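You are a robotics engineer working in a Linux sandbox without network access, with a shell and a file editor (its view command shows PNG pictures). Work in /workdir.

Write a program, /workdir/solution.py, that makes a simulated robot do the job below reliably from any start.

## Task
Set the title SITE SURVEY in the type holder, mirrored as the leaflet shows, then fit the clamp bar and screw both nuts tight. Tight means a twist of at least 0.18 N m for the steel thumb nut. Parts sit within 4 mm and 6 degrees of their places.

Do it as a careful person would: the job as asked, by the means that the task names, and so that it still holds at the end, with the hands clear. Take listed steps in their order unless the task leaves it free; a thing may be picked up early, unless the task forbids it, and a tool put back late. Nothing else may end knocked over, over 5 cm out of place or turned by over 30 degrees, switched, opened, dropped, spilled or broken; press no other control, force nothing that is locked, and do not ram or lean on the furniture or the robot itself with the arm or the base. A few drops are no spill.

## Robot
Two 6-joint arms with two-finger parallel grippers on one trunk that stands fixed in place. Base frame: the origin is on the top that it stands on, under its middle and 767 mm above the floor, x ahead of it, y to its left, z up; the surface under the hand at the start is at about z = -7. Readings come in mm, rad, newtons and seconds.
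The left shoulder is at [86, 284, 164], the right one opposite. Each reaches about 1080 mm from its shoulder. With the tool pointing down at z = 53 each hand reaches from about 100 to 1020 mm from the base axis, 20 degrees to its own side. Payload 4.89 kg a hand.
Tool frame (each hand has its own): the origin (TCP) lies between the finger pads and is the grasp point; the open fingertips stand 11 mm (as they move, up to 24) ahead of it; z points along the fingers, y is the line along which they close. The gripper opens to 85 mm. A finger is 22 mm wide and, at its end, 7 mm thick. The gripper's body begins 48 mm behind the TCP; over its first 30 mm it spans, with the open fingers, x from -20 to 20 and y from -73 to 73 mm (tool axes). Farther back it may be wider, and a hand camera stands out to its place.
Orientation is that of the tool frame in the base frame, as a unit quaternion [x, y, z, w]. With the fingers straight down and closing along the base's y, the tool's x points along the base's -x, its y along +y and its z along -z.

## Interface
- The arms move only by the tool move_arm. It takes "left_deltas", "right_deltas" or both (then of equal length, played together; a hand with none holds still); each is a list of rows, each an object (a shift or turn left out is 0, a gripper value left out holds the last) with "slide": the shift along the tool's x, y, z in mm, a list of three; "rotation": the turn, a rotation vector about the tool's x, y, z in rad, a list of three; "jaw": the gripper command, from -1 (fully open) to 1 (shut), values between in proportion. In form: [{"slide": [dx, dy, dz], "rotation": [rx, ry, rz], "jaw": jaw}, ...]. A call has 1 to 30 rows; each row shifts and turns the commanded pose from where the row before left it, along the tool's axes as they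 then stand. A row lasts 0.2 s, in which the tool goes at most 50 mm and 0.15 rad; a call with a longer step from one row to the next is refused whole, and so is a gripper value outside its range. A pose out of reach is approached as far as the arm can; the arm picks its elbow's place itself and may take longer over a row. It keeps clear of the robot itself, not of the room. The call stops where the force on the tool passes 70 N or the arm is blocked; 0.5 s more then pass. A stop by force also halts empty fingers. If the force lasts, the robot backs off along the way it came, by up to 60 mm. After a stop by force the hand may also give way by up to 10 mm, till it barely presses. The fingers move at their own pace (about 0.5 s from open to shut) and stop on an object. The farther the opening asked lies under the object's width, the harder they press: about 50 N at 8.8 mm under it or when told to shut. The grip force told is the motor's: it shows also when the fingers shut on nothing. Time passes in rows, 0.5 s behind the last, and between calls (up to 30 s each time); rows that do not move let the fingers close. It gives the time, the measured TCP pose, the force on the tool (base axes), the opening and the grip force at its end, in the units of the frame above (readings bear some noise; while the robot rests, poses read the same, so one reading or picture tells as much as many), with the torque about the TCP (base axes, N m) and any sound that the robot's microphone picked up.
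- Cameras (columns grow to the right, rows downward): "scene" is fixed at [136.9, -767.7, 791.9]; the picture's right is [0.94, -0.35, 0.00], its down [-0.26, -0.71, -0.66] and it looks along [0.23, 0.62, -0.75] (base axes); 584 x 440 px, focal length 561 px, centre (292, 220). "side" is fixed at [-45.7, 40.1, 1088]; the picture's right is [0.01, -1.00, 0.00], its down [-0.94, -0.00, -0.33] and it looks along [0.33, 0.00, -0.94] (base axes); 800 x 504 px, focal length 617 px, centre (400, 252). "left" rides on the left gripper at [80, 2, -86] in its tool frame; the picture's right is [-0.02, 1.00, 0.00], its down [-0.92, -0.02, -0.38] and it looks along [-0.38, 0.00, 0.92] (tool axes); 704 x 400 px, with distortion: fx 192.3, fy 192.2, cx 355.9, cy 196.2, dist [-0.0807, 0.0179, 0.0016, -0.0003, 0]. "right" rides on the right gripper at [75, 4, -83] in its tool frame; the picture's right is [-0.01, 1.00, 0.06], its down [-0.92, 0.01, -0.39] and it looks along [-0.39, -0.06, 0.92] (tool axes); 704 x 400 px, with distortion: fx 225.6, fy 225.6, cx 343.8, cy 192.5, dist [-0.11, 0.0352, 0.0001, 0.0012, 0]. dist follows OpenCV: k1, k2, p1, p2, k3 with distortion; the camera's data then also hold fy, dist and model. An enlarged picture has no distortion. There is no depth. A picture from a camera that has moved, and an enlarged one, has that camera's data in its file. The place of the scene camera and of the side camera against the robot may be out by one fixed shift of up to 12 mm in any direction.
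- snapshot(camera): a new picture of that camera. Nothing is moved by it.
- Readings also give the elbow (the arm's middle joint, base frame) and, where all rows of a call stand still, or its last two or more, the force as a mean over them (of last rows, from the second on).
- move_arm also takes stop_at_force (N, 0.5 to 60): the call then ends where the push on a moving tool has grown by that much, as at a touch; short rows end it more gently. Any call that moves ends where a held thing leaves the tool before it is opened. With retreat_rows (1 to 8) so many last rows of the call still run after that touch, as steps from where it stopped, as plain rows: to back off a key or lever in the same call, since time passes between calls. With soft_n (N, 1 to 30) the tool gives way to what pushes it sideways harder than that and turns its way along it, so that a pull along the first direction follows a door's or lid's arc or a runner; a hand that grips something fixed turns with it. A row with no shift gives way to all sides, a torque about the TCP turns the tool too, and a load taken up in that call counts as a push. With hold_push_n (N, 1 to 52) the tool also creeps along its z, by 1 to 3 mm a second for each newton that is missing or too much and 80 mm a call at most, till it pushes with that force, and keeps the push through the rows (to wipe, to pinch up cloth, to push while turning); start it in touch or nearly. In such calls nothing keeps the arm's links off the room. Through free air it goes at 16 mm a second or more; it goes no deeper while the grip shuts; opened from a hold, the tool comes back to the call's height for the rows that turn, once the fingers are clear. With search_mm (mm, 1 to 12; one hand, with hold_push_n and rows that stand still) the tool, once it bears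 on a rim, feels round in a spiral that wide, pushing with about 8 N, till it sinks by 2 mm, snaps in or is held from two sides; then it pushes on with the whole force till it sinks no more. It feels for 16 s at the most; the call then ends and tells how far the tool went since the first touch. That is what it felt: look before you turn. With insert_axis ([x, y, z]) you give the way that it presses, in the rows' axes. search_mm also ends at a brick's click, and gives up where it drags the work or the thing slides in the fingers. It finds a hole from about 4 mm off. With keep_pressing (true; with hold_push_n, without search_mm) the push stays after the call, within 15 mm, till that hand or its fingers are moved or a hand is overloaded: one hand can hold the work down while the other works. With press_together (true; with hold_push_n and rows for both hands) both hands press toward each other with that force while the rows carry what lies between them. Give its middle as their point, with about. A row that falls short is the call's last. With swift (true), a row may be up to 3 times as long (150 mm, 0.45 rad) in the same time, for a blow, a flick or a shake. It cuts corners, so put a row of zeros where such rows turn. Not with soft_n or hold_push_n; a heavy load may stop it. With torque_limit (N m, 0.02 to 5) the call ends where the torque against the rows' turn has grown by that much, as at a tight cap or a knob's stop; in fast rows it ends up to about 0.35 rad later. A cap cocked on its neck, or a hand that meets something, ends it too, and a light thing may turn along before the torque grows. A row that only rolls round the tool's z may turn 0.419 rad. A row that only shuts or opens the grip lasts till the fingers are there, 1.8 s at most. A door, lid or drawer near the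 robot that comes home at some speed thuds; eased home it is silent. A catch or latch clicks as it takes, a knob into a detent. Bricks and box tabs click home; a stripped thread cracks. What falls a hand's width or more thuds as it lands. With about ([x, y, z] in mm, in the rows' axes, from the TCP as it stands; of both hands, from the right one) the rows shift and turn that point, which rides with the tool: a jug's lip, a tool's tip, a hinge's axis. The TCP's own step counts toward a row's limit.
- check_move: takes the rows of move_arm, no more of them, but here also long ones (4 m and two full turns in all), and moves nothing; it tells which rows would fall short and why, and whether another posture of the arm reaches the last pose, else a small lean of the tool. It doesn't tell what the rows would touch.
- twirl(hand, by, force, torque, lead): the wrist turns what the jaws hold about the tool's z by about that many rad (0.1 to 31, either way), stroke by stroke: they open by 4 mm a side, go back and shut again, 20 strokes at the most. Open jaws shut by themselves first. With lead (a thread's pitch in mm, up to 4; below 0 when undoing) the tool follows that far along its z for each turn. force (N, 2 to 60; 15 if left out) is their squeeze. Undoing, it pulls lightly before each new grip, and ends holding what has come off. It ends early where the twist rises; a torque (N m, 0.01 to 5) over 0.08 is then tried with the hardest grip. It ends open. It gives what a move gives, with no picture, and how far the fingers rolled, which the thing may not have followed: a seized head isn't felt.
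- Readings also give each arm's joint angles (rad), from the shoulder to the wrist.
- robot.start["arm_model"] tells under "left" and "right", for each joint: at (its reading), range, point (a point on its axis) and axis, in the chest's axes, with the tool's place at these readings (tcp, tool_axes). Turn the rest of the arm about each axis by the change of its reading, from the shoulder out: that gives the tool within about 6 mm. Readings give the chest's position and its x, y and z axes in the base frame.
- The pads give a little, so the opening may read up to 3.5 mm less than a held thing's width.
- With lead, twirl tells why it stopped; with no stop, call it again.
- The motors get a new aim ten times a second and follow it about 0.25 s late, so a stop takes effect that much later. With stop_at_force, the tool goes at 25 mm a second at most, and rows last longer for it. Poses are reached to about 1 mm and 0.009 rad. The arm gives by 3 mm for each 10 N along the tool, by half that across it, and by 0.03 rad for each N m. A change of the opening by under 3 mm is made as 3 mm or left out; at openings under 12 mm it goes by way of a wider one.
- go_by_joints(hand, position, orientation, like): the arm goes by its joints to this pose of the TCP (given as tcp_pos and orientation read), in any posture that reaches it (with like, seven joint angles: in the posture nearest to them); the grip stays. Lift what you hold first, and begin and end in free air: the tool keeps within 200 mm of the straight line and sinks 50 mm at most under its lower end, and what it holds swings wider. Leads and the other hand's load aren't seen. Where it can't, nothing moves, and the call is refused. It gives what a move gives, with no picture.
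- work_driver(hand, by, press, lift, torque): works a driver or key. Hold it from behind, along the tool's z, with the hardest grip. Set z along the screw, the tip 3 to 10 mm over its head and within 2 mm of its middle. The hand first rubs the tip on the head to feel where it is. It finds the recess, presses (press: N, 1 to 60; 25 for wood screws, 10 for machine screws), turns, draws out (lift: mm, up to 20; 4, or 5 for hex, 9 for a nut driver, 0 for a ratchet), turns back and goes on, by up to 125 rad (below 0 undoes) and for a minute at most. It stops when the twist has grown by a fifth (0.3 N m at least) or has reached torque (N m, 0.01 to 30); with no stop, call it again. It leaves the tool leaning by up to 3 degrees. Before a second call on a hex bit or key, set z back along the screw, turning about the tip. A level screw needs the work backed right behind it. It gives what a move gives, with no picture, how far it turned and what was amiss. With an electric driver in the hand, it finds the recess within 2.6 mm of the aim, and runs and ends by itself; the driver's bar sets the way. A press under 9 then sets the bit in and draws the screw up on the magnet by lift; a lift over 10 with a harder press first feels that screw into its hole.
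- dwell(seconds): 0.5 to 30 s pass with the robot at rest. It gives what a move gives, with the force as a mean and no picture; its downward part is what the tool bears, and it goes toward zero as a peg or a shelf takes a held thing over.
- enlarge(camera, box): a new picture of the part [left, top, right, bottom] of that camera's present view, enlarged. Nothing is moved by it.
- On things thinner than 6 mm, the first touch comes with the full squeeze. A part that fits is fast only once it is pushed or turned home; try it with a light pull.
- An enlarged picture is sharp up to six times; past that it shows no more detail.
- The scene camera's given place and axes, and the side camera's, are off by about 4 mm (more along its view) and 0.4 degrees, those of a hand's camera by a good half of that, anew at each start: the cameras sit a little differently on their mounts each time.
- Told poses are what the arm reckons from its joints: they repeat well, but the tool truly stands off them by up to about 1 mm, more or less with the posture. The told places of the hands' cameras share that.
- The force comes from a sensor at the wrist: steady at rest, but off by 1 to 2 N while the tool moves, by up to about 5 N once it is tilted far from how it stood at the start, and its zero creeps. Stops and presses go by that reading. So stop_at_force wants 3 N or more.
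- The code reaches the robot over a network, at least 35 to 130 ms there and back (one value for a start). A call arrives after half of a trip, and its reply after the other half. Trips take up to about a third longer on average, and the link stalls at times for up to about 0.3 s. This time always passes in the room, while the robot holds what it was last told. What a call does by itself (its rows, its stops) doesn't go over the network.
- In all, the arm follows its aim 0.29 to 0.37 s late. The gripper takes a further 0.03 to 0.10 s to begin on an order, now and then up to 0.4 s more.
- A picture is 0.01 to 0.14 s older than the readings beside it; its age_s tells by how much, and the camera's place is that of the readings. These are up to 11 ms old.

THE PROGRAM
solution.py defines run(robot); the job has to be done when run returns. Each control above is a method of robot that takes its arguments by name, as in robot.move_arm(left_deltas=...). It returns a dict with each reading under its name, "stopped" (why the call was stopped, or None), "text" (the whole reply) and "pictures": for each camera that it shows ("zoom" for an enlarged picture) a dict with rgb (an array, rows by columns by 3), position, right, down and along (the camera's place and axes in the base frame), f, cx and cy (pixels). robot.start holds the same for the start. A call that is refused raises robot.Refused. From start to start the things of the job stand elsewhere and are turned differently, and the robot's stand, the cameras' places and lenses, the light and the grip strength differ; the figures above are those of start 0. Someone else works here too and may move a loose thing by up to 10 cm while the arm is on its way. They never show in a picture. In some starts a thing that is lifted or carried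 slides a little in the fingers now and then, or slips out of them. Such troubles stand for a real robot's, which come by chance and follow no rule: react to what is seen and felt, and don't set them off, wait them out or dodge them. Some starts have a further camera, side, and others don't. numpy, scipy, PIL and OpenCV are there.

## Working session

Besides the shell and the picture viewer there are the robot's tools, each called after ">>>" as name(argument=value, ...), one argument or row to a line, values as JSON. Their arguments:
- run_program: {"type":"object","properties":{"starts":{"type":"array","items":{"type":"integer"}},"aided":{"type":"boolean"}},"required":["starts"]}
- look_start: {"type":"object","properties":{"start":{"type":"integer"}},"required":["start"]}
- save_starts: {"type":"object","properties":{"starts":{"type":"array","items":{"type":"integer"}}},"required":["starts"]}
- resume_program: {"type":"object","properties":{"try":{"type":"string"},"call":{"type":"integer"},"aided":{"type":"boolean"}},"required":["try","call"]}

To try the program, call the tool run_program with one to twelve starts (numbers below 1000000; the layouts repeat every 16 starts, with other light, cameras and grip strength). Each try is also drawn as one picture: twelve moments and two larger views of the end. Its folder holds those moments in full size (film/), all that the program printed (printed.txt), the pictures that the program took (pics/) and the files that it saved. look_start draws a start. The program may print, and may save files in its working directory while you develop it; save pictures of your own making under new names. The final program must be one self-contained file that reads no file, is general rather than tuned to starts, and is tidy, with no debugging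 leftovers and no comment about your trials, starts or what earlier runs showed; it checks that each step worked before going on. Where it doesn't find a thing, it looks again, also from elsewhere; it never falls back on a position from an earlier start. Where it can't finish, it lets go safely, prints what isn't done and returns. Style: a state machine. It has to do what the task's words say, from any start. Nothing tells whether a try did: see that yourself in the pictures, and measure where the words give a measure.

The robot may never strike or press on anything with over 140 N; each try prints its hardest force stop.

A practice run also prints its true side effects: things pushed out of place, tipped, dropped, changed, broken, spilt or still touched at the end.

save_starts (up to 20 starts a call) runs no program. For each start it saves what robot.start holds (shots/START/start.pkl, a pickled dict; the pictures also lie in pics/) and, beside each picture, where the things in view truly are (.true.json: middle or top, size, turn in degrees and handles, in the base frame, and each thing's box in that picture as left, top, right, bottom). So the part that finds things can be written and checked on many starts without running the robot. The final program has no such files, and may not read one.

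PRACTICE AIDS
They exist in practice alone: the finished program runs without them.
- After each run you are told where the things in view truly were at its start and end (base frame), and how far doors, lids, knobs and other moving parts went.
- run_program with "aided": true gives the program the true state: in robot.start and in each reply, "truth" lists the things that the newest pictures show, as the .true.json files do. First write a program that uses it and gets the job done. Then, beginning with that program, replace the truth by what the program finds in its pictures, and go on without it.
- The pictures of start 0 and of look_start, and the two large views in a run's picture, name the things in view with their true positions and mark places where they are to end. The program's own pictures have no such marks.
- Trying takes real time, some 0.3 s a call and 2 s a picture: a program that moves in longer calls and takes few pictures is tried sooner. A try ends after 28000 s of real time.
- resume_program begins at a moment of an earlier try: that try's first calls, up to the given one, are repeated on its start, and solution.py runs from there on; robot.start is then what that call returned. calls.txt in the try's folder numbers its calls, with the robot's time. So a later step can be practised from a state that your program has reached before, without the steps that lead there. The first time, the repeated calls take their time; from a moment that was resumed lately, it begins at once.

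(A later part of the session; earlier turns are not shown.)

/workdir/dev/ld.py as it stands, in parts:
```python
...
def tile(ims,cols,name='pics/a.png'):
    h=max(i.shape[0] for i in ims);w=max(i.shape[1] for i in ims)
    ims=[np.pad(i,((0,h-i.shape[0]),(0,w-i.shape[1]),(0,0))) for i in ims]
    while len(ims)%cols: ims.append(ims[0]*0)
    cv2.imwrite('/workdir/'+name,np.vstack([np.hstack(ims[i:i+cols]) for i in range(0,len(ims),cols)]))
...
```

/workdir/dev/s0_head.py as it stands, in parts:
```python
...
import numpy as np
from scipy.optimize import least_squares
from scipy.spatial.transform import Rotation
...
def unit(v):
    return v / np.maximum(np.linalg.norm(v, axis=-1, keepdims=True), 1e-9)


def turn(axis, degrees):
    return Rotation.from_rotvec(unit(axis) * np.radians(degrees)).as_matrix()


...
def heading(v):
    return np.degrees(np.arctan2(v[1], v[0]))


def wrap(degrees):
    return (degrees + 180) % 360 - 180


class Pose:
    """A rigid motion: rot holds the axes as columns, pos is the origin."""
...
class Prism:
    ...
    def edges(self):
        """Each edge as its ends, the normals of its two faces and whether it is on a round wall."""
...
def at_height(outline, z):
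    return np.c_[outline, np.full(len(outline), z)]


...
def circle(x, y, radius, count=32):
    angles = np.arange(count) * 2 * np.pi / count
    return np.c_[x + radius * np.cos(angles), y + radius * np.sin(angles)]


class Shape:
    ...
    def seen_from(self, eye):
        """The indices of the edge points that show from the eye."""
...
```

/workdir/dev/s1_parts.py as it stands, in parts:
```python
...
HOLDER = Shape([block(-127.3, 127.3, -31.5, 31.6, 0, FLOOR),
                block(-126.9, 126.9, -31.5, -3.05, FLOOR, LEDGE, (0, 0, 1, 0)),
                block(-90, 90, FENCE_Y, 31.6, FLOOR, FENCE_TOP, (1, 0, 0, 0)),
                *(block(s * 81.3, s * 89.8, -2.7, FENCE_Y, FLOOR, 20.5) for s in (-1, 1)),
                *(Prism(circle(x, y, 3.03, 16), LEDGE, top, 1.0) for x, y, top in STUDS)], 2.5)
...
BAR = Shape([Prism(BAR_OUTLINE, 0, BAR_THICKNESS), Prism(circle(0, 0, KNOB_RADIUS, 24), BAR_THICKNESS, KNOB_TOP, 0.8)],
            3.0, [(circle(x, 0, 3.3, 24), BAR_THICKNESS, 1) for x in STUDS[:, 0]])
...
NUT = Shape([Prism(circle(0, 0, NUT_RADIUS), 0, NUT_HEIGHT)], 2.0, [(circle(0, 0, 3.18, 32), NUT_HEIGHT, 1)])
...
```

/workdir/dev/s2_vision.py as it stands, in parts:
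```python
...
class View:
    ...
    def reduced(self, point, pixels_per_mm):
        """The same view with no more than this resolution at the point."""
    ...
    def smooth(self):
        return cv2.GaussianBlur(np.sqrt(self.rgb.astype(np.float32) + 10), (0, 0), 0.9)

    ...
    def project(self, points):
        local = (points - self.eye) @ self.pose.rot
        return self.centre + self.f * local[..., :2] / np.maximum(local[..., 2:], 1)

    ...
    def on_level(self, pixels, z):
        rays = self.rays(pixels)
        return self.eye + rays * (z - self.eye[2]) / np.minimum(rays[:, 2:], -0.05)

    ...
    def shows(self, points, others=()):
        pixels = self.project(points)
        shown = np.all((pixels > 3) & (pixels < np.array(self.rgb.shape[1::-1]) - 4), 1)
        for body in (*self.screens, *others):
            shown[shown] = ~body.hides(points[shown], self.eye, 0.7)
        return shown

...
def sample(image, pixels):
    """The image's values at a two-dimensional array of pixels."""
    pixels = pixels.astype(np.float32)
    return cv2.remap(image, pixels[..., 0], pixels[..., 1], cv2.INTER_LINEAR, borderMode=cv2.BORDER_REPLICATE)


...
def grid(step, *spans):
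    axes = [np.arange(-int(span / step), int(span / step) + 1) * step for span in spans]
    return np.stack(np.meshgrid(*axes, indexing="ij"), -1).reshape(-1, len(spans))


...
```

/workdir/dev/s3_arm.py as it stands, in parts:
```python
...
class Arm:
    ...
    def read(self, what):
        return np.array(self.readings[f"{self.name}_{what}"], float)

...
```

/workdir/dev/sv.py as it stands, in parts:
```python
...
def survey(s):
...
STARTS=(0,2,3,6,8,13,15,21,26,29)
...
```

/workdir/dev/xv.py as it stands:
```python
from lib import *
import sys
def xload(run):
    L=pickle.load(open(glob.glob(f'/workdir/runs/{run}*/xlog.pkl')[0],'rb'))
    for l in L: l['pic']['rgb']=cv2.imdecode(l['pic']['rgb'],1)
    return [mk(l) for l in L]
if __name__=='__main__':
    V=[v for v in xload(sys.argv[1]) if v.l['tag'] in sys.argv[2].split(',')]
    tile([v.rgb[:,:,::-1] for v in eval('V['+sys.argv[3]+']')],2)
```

View /workdir/pics/a.png

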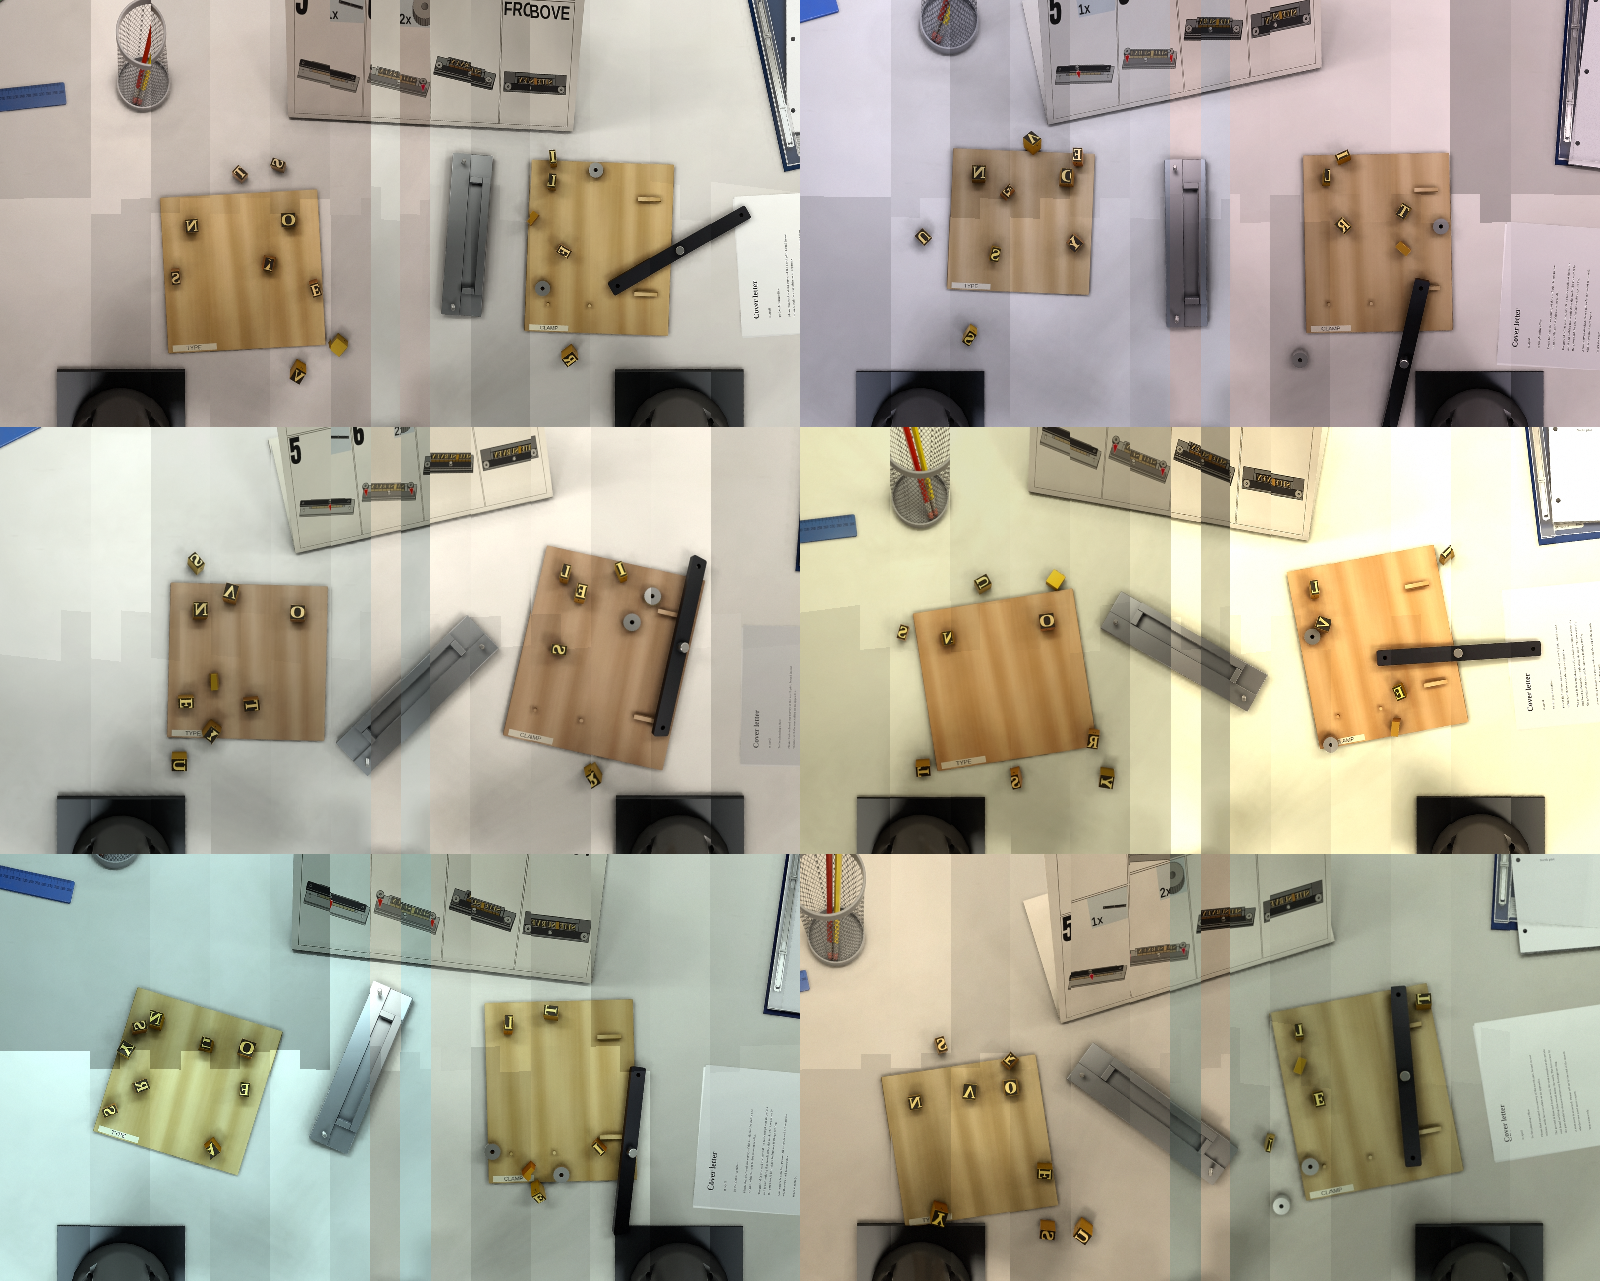

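```bash
cd /workdir/dev && cat > s2c_survey.py <<'E'

# ---------------------------------------------------------------- the survey from above

CELL = 2.0
CELLS = np.dstack(np.meshgrid(np.arange(0, 800, CELL), np.arange(-720, 720, CELL), indexing="ij"))


def blur(image, mm):
    return cv2.GaussianBlur(image, (0, 0), mm / CELL)


def small_blobs(image):
    """By how much each pixel stands out in a patch that is short in every direction."""
    ground = np.full_like(image, -np.inf)
    for end in np.round(circle(0, 0, 17, 16)[:8]).astype(int):
        line = cv2.line(np.zeros((35, 35), np.uint8), (17 - end).tolist(), (17 + end).tolist(), 1)
        ground = np.maximum(ground, cv2.morphologyEx(image, cv2.MORPH_OPEN, line))
    return image - ground


def peaks(image, count, apart):
    """The cells with the highest values, so many mm apart."""
    image, found = image.copy(), []
    for _ in range(count):
        found.append(np.unravel_index(image.argmax(), image.shape))
        cv2.circle(image, [int(i) for i in found[-1][::-1]], int(apart / CELL), -1e9, -1)
    return found


class Survey:
    """Maps of the desk, made from views from high above it.

    brass tells where a small thing is yellower and darker than its surroundings; edges holds
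    their strength and twice their heading as a complex number.
    """

    def __init__(self, views, level):
        self.views, self.level = views, level
        self.weight, self.brass, self.clutter = np.zeros((3, *CELLS.shape[:2]))
        self.edges = np.zeros(CELLS.shape[:2], complex)
        for view in views:
            self.add(view)
        for layer in (self.brass, self.clutter, self.edges):
            layer /= self.weight + 0.05

    def add(self, view):
        rows, columns = view.rgb.shape[:2]
        corners = view.on_level([(0, 0), (columns, 0), (0, rows), (columns, rows)], self.level)
        corners = np.maximum((corners[:, :2] - CELLS[0, 0]) / CELL, 0).astype(int)
        window = tuple(map(slice, corners.min(0), corners.max(0)))
        shape = CELLS[window].shape[:2]
        points = at_height(CELLS[window].reshape(-1, 2), self.level)
        shown = view.shows(points).reshape(shape)
        points = points.reshape(*shape, 3)
        view = view.reduced(points.mean((0, 1)), 1.5 / CELL)
        colour = np.log(sample(view.rgb, view.project(points)).astype(np.float32) + 12)
        inside = cv2.distanceTransform(np.pad(shown, 1).astype(np.uint8), cv2.DIST_L2, 3)[1:-1, 1:-1]
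        weight = np.clip((inside - 2) / 8, 0, 1) * np.exp(-((points[..., 1] - view.eye[1]) / 110) ** 2)

        yellow = small_blobs(colour[..., :2].mean(2) - colour[..., 2])
        dark = small_blobs(-colour[..., 2])
        slope = cv2.Sobel(colour, -1, 0, 1, scale=0.25) + 1j * cv2.Sobel(colour, -1, 1, 0, scale=0.25)
        energy = (np.abs(slope) ** 2).sum(2)
        self.weight[window] += weight
        self.brass[window] += weight * np.sqrt(np.minimum(yellow, 0.6) * np.minimum(dark + 0.1, 0.8))
        self.clutter[window] += weight * energy / (energy + 0.1)
        self.edges[window] -= weight * (slope ** 2).sum(2) / (energy + 0.1)

    def brass_spots(self, count):
        """The likeliest places of type pieces, each with its strength."""
        strength = blur(self.brass, 6)
        return [(np.r_[CELLS[cell], self.level], strength[cell]) for cell in peaks(strength, count, 22)]

    def matches(self, shape, scale, yaws, count, apart):
        """The level poses at which the shape's outline from above matches the edges best."""
        seen = shape.seen_from(np.array([1.0, 1.0, 1e4]))
        spectrum = np.fft.fft2(blur(self.edges.real, 1.5) + 1j * blur(self.edges.imag, 1.5))
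        best, best_yaw = np.zeros((2, *spectrum.shape))
        for yaw in yaws:
            points, tangents = (v[seen] @ turn(Z, yaw).T[:, :2] for v in (shape.points, shape.tangents))
            pattern = np.zeros_like(spectrum)
            pattern[tuple(np.round(points * scale / CELL).astype(int).T)] = (tangents @ (1, 1j)) ** 2
            score = np.fft.ifft2(spectrum * np.fft.fft2(pattern).conj()).real / np.abs(pattern).sum()
            best_yaw[score > best], best = yaw, np.maximum(best, score)
        return [Pose(turn(Z, best_yaw[cell]), np.r_[CELLS[cell], self.level]) for cell in peaks(best, count, apart)]
E
cat > t9.py <<'E'
from sv import *
import time
ims=[]
for s in STARTS:
    V,T=survey(s);t0=time.time();S=Survey(V,8.);t1=time.time()
    B=np.array([t['centre'] for t in T if 'brass' in t['name']]);sp=S.brass_spots(40)
    D=np.array([np.linalg.norm(B[:,:2]-p[:2],axis=1) for p,_ in sp]);v=np.array([x for _,x in sp])
    print(s,len(B),'true min %.2f'%v[D.argmin(0)].min(),'maxd %.0f'%D.min(0).max(),'false',[(p[:2].astype(int).tolist(),round(float(x),2),int(d)) for i,((p,x),d) in enumerate(zip(sp,D.min(1))) if i not in D.argmin(0)][:4])
    for n,sh,yaws,k,ap in(('holder',HOLDER,range(0,360,3),6,50),('bar',BAR,range(0,180,2),10,30),('nut',NUT,[0],40,18)):
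        M=S.matches(sh,1,yaws,k,ap)
        for t in T:
            if n in t['name']:
                d=[np.linalg.norm(m.pos[:2]-t['centre'][:2]) for m in M];i=np.argmin(d);print('   ',n,i,round(d[i]),round(wrap(heading(M[i].rot[:,0])-t['yaw'])) if n!='nut' else '',end='')
    print('  %.1f %.1f'%(t1-t0,time.time()-t1))
    if s in(13,15): ims+=[np.dstack([np.clip(x[::-1,::-1]*255,0,255).astype(np.uint8)]*3) for x in(S.brass*1.5,S.clutter)]
tile(ims,2)
E
python t9.py
```

```text
0 14 true min nan maxd 462 false [([0, -630], nan, 281), ([0, -606], nan, 264), ([0, -582], nan, 248), ([0, -558], nan, 233)]
    holder 0 3 -1    bar 0 5 -180    nut 2 1     nut 0 2   1.2 2.1
2 14 true min nan maxd 481 false [([0, -628], nan, 416), ([0, -604], nan, 395), ([0, -580], nan, 374), ([0, -556], nan, 354)]
    holder 1 3 1    bar 0 3 0    nut 0 1     nut 1 1   1.0 1.9
3 14 true min nan maxd 495 false [([0, -662], nan, 454), ([0, -638], nan, 439), ([0, -614], nan, 425), ([0, -590], nan, 412)]
    holder 0 2 -1    bar 0 2 -2    nut 3 3     nut 2 3   1.0 1.6
6 14 true min nan maxd 503 false [([0, -648], nan, 488), ([0, -624], nan, 472), ([0, -600], nan, 456), ([0, -576], nan, 441)]
    holder 0 0 -1    bar 0 6 0    nut 9 1     nut 2 1   1.0 1.7
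8 14 true min nan maxd 517 false [([0, -666], nan, 424), ([0, -642], nan, 403), ([0, -618], nan, 383), ([0, -594], nan, 362)]
    holder 5 9 1    bar 0 11 1    nut 1 2     nut 0 1   1.1 1.7
13 14 true min nan maxd 527 false [([0, -664], nan, 460), ([0, -640], nan, 440), ([0, -616], nan, 422), ([0, -592], nan, 404)]
    holder 0 1 -1    bar 0 1 -180    nut 0 1     nut 9 1   1.1 1.8
15 14 true min nan maxd 480 false [([0, -642], nan, 445), ([0, -618], nan, 427), ([0, -594], nan, 409), ([0, -570], nan, 392)]
    holder 1 3 -1    bar 0 4 -180    nut 9 2     nut 0 4   1.0 1.7
21 14 true min nan maxd 498 false [([0, -654], nan, 591), ([0, -630], nan, 575), ([0, -606], nan, 556), ([0, -582], nan, 538)]
    holder 5 200 54    bar 0 1 1    nut 0 4     nut 4 1   1.1 1.7
26 14 true min nan maxd 542 false [([0, -604], nan, 428), ([0, -580], nan, 406), ([0, -556], nan, 386), ([0, -532], nan, 365)]
    holder 0 1 1    bar 0 1 1    nut 0 2     nut 1 1   1.1 1.7
29 14 true min nan maxd 527 false [([0, -622], nan, 426), ([0, -598], nan, 408), ([0, -574], nan, 391), ([0, -550], nan, 374)]
    holder 1 1 -1    bar 0 1 -180    nut 1 2     nut 11 4   1.0 1.7/workdir/dev/s2c_survey.py:65: RuntimeWarning: invalid value encountered in sqrt
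  self.brass[window] += weight * np.sqrt(np.minimum(yellow, 0.6) * np.minimum(dark + 0.1, 0.8))
/workdir/dev/t9.py:15: RuntimeWarning: invalid value encountered in cast
  if s in(13,15): ims+=[np.dstack([np.clip(x[::-1,::-1]*255,0,255).astype(np.uint8)]*3) for x in(S.brass*1.5,S.clutter)]
```

View /workdir/pics/a.png

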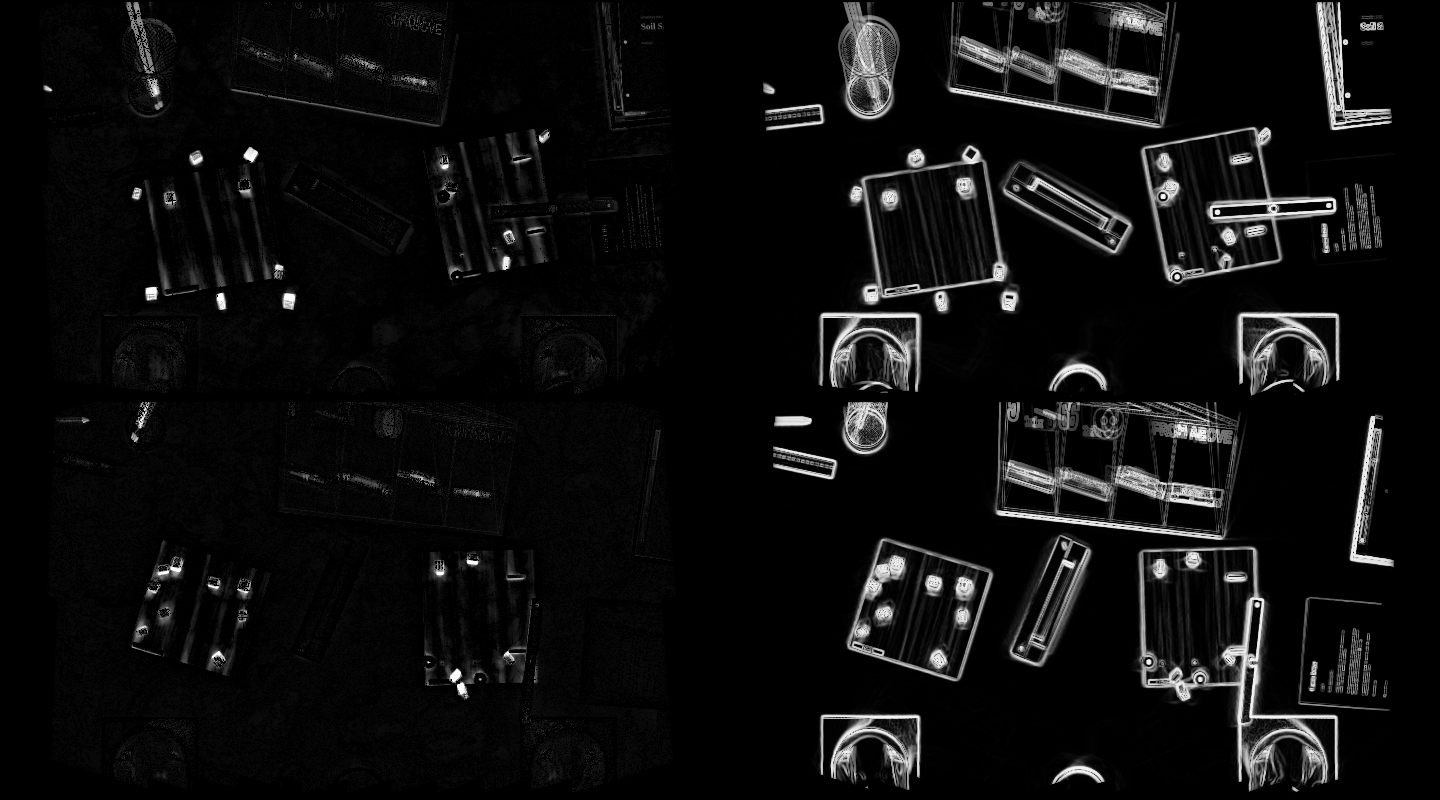

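```bash
cd /workdir/dev && python - <<'E'
s=open('s2c_survey.py').read()
s=s.replace("cv2.MORPH_OPEN, line))","cv2.MORPH_OPEN, line | line[::-1, ::-1]))")
s=s.replace("weight * np.sqrt(np.minimum(yellow, 0.6) * np.minimum(dark + 0.1, 0.8))","weight * np.clip(1.5 * yellow + 0.7 * dark - 0.3, 0, 1)")
s=s.replace("(slope ** 2).sum(2) / (energy + 0.1)","(slope ** 2).sum(2) / (energy + 0.03)")
open('s2c_survey.py','w').write(s)
s=open('t9.py').read()
s=s.replace("if i not in D.argmin(0)][:4]","if i not in D.argmin(0) and p[0]<570][:5]")
s=s.replace("M=S.matches(sh,1,","M=S.matches(sh,[t['size'][0] for t in T if 'holder' in t['name']][0]/256*1.03,")
open('t9.py','w').write(s)
E
python t9.py
```

```text
0 14 true min 0.17 maxd 10 false [([450, 274], 0.53, 12), ([60, -2], 0.33, 207), ([86, 466], 0.29, 204), ([90, -468], 0.26, 108), ([56, 20], 0.25, 198)]
    holder 0 1 -1    bar 0 5 -180    nut 1 1     nut 0 2   1.2 1.7
2 14 true min 0.27 maxd 70 false [([60, 12], 0.34, 162), ([90, -466], 0.26, 231), ([568, 394], 0.23, 187), ([310, 198], 0.23, 16), ([58, -10], 0.22, 176)]
    holder 0 1 1    bar 0 0 0    nut 0 2     nut 1 1   0.9 1.8
3 14 true min 0.23 maxd 9 false [([60, 4], 0.33, 307), ([90, -466], 0.25, 277), ([54, 26], 0.23, 290), ([58, -18], 0.23, 315), ([92, -374], 0.18, 234)]
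    holder 0 2 -1    bar 0 2 -2    nut 2 3     nut 0 3   1.0 1.5
6 14 true min 0.24 maxd 9 false [([90, 466], 0.3, 176), ([90, -466], 0.3, 304), ([60, 4], 0.28, 348), ([56, -18], 0.26, 364), ([54, 26], 0.2, 343)]
    holder 0 0 -1    bar 0 4 0    nut 2 1     nut 1 1   0.9 1.4
8 14 true min 0.26 maxd 10 false [([90, -466], 0.28, 206), ([60, 6], 0.27, 326), ([88, 466], 0.23, 186), ([180, -290], 0.21, 18), ([58, -16], 0.21, 307)]
    holder 0 1 1    bar 0 2 1    nut 1 2     nut 0 1   1.0 1.3
13 14 true min 0.36 maxd 12 false [([62, 0], 0.32, 194), ([92, -468], 0.3, 251), ([58, 22], 0.29, 182), ([178, 142], 0.23, 17), ([58, -22], 0.22, 213)]
    holder 0 1 -1    bar 0 3 -180    nut 0 1     nut 3 1   1.0 1.4
15 14 true min 0.23 maxd 9 false [([90, 464], 0.28, 249), ([58, 10], 0.28, 270), ([482, -572], 0.26, 335), ([58, -14], 0.25, 251), ([90, -466], 0.22, 256)]
    holder 0 0 -1    bar 0 4 -180    nut 4 4     nut 0 4   0.9 1.5
21 14 true min 0.22 maxd 9 false [([140, 174], 0.38, 15), ([58, 16], 0.34, 187), ([172, 402], 0.27, 15), ([90, -466], 0.22, 392), ([60, -6], 0.22, 206)]
    holder 0 1 0    bar 0 1 1    nut 0 4     nut 1 1   1.0 1.5
26 14 true min 0.30 maxd 10 false [([60, 2], 0.33, 189), ([90, -466], 0.29, 264), ([88, 464], 0.28, 249), ([56, -20], 0.22, 181), ([504, 376], 0.22, 14)]
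    holder 0 1 1    bar 0 3 1    nut 0 2     nut 1 1   0.9 1.4
29 14 true min 0.35 maxd 11 false [([60, 10], 0.34, 188), ([90, -464], 0.28, 249), ([178, 142], 0.24, 17), ([58, -12], 0.24, 206), ([50, 30], 0.19, 183)]
    holder 0 1 -1    bar 0 1 -180    nut 0 2     nut 9 4   0.9 1.3
```

```bash
cd /workdir/dev && cat >> s2c_survey.py <<'E'


def stereo_points(first, second, level):
    """The corners in the first view, placed in space by finding them again in the second."""
    grey, other = (view.smooth.sum(2) for view in (first, second))
    corners = cv2.goodFeaturesToTrack(grey, 400, 0.003, 5)
    if corners is None:
        return np.zeros((0, 3))
    depths = (first.eye[2] - level + 25) / np.linspace(1, 2.4, 220)
    rays = first.rays(corners[:, 0])
    points = first.eye - (rays / rays[:, 2:])[:, None] * depths[:, None]
    pixels = second.project(points).astype(np.float32)
    patches = [np.array([sample(image, at + offset) for offset in np.float32(grid(1.5, 4.5, 4.5))])
               for image, at in ((grey, corners), (other, pixels))]
    a, b = (patch - patch.mean(0) for patch in patches)
    likeness = (a * b).mean(0) / np.sqrt((a.var(0) + 0.1) * (b.var(0) + 0.1))
    best = likeness.argmax(1)
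    rival = np.where(np.abs(np.arange(len(depths)) - best[:, None]) > 6, likeness, 0).max(1)
    lowest_shown = second.shows(points[:, 0])
    sure = lowest_shown & (likeness.max(1) > np.maximum(0.8, rival + 0.08))
    return points[sure, best[sure]]


def dense(points, radius, count):
    """The points that have so many others near them."""
    return points[cKDTree(points).query_ball_point(points, radius, return_length=True) > count]


def upright_sheet(points, level):
    """A grid of points over a standing sheet, if many of the points lie on one."""
    best = np.zeros(len(points), bool)
    for a, b, c in np.random.default_rng(0).choice(points, (300, 3)):
        normal = unit(np.cross(b - a, c - a))
        on_it = np.abs((points - a) @ normal) < 4
        if 0.1 < abs(normal[2]) < 0.75 and on_it.sum() > best.sum():
            best = on_it
    if best.sum() < 30:
        return points[:0]
    middle = points[best].mean(0)
    normal = np.linalg.svd(points[best] - middle, full_matrices=False)[2][2]
    along = unit(np.cross(normal, Z))
    up = np.cross(along, normal)
    spread = (points[best] - middle) @ along
    return np.array([middle + along * a + up * (z - middle[2]) / up[2]
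                     for a in np.arange(spread.min() - 40, spread.max() + 50, 12)
                     for z in np.arange(level - 15, level + 300, 12)])


def tall_things(views, level):
    """Points on whatever stands higher than the parts, and under them down to the desk."""
    points = np.vstack([stereo_points(a, b, level) for a, b in zip(views, views[2:])
                        if np.linalg.norm(a.eye - b.eye) < 120])
    points = dense(points[points[:, 2] > level + 32], 30, 5)
    if not len(points):
        return points
    sheet = upright_sheet(points, level)
    if len(sheet):
        points = points[cKDTree(sheet).query(points)[0] > 12]
    columns = [(x, y, z) for x, y, top in points for z in np.arange(level, top + 60, 12)]
    return np.vstack([sheet, np.unique(np.round(np.reshape(columns, (-1, 3)) / 10), axis=0) * 10])
E
sed -i 's/^from scipy.optimize import least_squares/from scipy.spatial import cKDTree/' s0_head.py
cat > t10.py <<'E'
from sv import *
import time
ims=[]
for s in STARTS:
    V,T=survey(s);S=Survey(V,8.);t1=time.time();P=tall_things(V,8.);print(s,len(P),round(time.time()-t1,1),sorted({(t['name'],*t['centre']) for t in T if t.get('foot_top_z',[0,0])[1]>45}))
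    im=np.dstack([np.clip(S.clutter*150,0,255).astype(np.uint8)]*3)
    for p in P[np.argsort(P[:,2])]:
        cv2.circle(im,(int((p[1]+720)/2),int(p[0]/2)),1,(0,int(np.clip(255-p[2],0,255)),int(np.clip(p[2]*2,0,255))),-1)
    ims.append(im[::-1,::-1][:330,40:-40])
    if s==2: print([(t['name'],t['centre']) for t in T if 'brass' in t['name']])
tile(ims[:9],3)
E
python t10.py
```

```text
0 1292 1.1 [('type leaflet', 628.0, -186.0, 120.0)]
2 1358 1.1 []
[('brass letter s', [307.0, 337.0, 11.0]), ('brass letter i', [481.0, -230.0, 11.0]), ('brass letter t', [459.0, 241.0, 5.0]), ('brass letter e', [290.0, 129.0, 11.0]), ('brass space', [393.0, -200.0, 9.0]), ('brass letter s', [472.0, 183.0, 5.0]), ('brass letter u', [201.0, 93.0, 2.0]), ('brass letter r', [188.0, -256.0, 5.0]), ('brass letter v', [163.0, 154.0, 5.0]), ('brass letter e', [345.0, -247.0, 11.0]), ('brass letter y', [326.0, 198.0, 11.0]), ('brass letter n', [382.0, 315.0, 12.0]), ('brass letter o', [390.0, 167.0, 13.0]), ('brass letter l', [446.0, -229.0, 12.0])]
3 1454 1.3 [('pen pot', 617.0, 404.0, 44.0), ('pencil', 633.0, 395.0, 72.0), ('pencil', 634.0, 404.0, 72.0), ('type leaflet', 668.0, -67.0, 124.0)]
6 1220 1.0 []
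8 1119 1.1 []
13 1395 1.1 []
15 1265 1.1 []
21 1313 1.3 [('type leaflet', 626.0, 33.0, 129.0)]
26 1019 1.0 [('pen pot', 681.0, 427.0, 46.0), ('type leaflet', 680.0, -32.0, 134.0), ('type leaflet', 694.0, -24.0, 134.0)]
29 1013 1.2 [('pen pot', 615.0, 422.0, 48.0), ('pencil', 627.0, 433.0, 76.0), ('type leaflet', 686.0, 32.0, 132.0)]
```

View /workdir/pics/a.png

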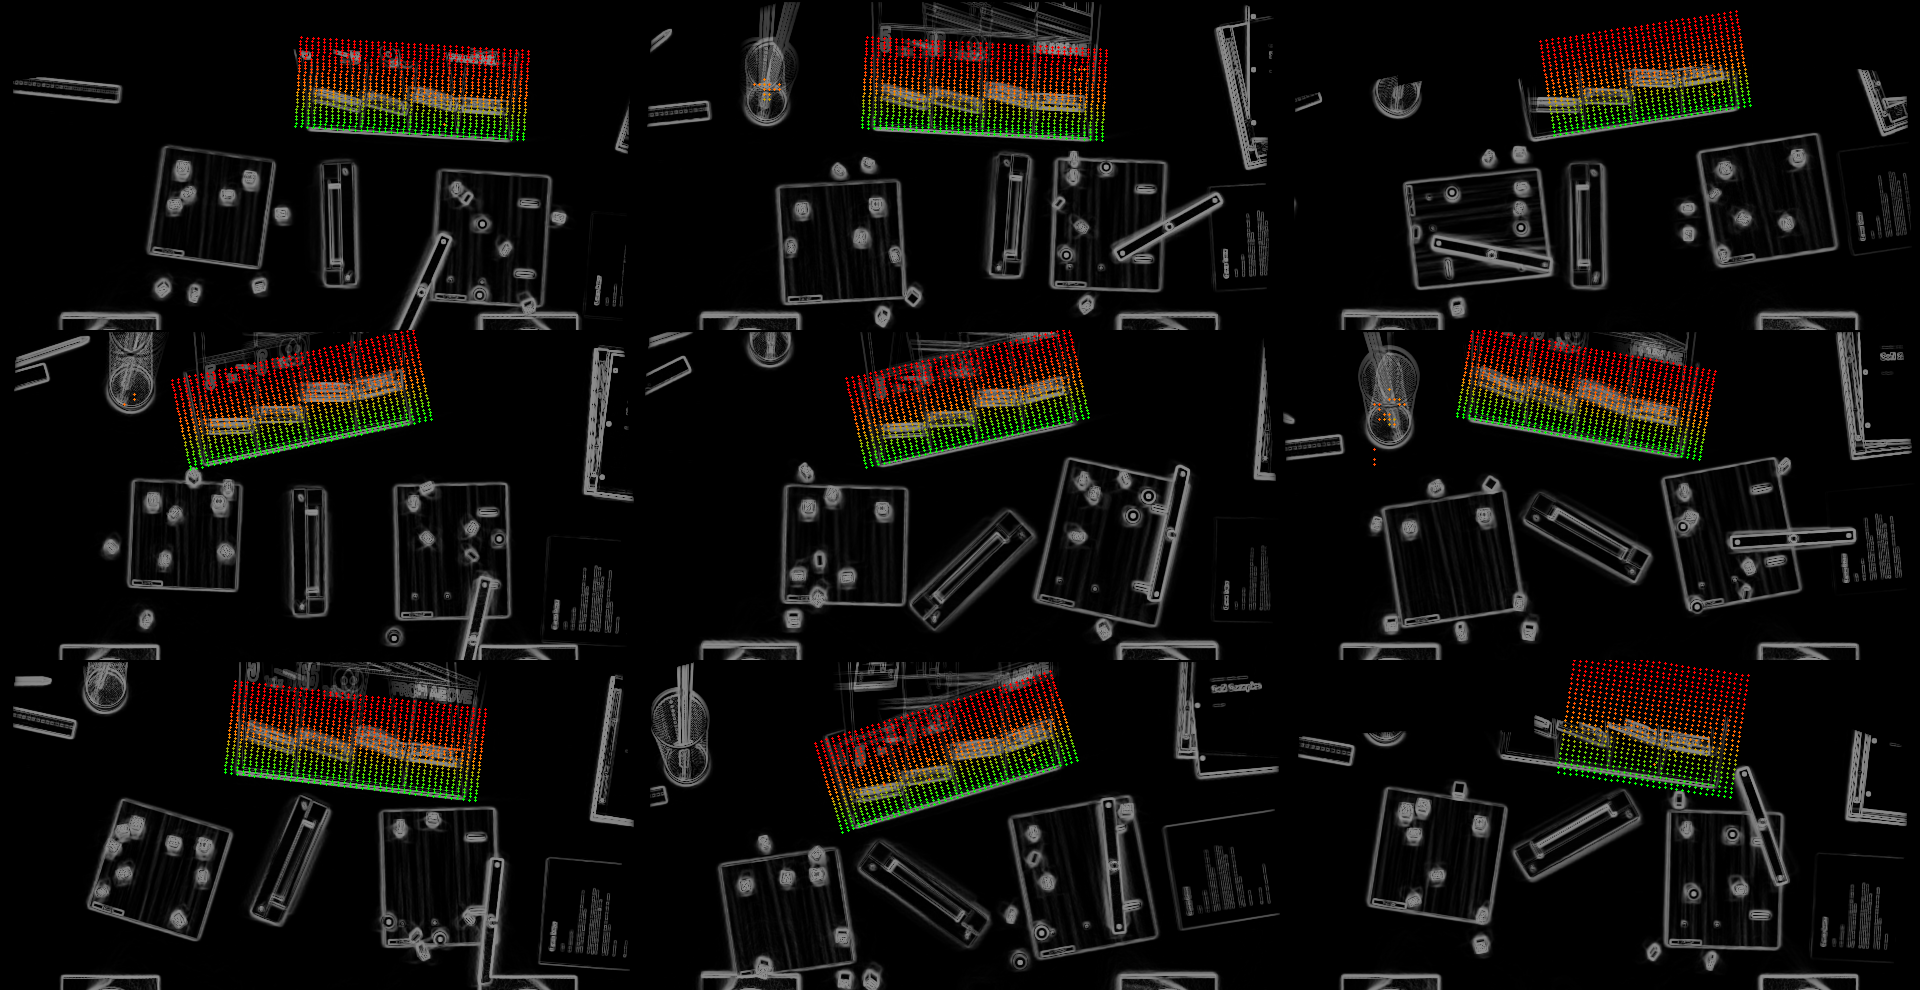

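```bash
cd /workdir/dev; cat > t11.py <<'E'
from sv import *
ims=[]
for s in STARTS:
    V,T=survey(s);S=Survey(V,8.)
    c=np.array([t['centre'] for t in T if 'space' in t['name']][0]);row=[]
    vs=sorted([v for v in V if v.shows(c[None])[0]],key=lambda v:abs(v.eye[1]-c[1]))
    for v in (vs*2)[:2]: row.append(cv2.resize(cv2.getRectSubPix(v.rgb[:,:,::-1].copy(),(100,100),tuple(map(float,v.project(c)))),(150,150)))
    i=((c[:2]-CELLS[0,0])/2).astype(int)
    for m in(S.brass,S.clutter): row.append(cv2.resize(np.dstack([np.clip(m[i[0]-15:i[0]+15,i[1]-15:i[1]+15]*255,0,255).astype(np.uint8)]*3),(150,150),interpolation=0))
    ims.append(np.vstack(row));print(s,blur(S.brass,6)[i[0]-3:i[0]+4,i[1]-3:i[1]+4].max().round(2),end=';')
tile(ims,10)
E
python t11.py
```

```text
0 0.69;2 0.59;3 0.58;6 0.64;8 0.75;13 0.68;15 0.77;21 0.72;26 0.79;29 0.71;
```

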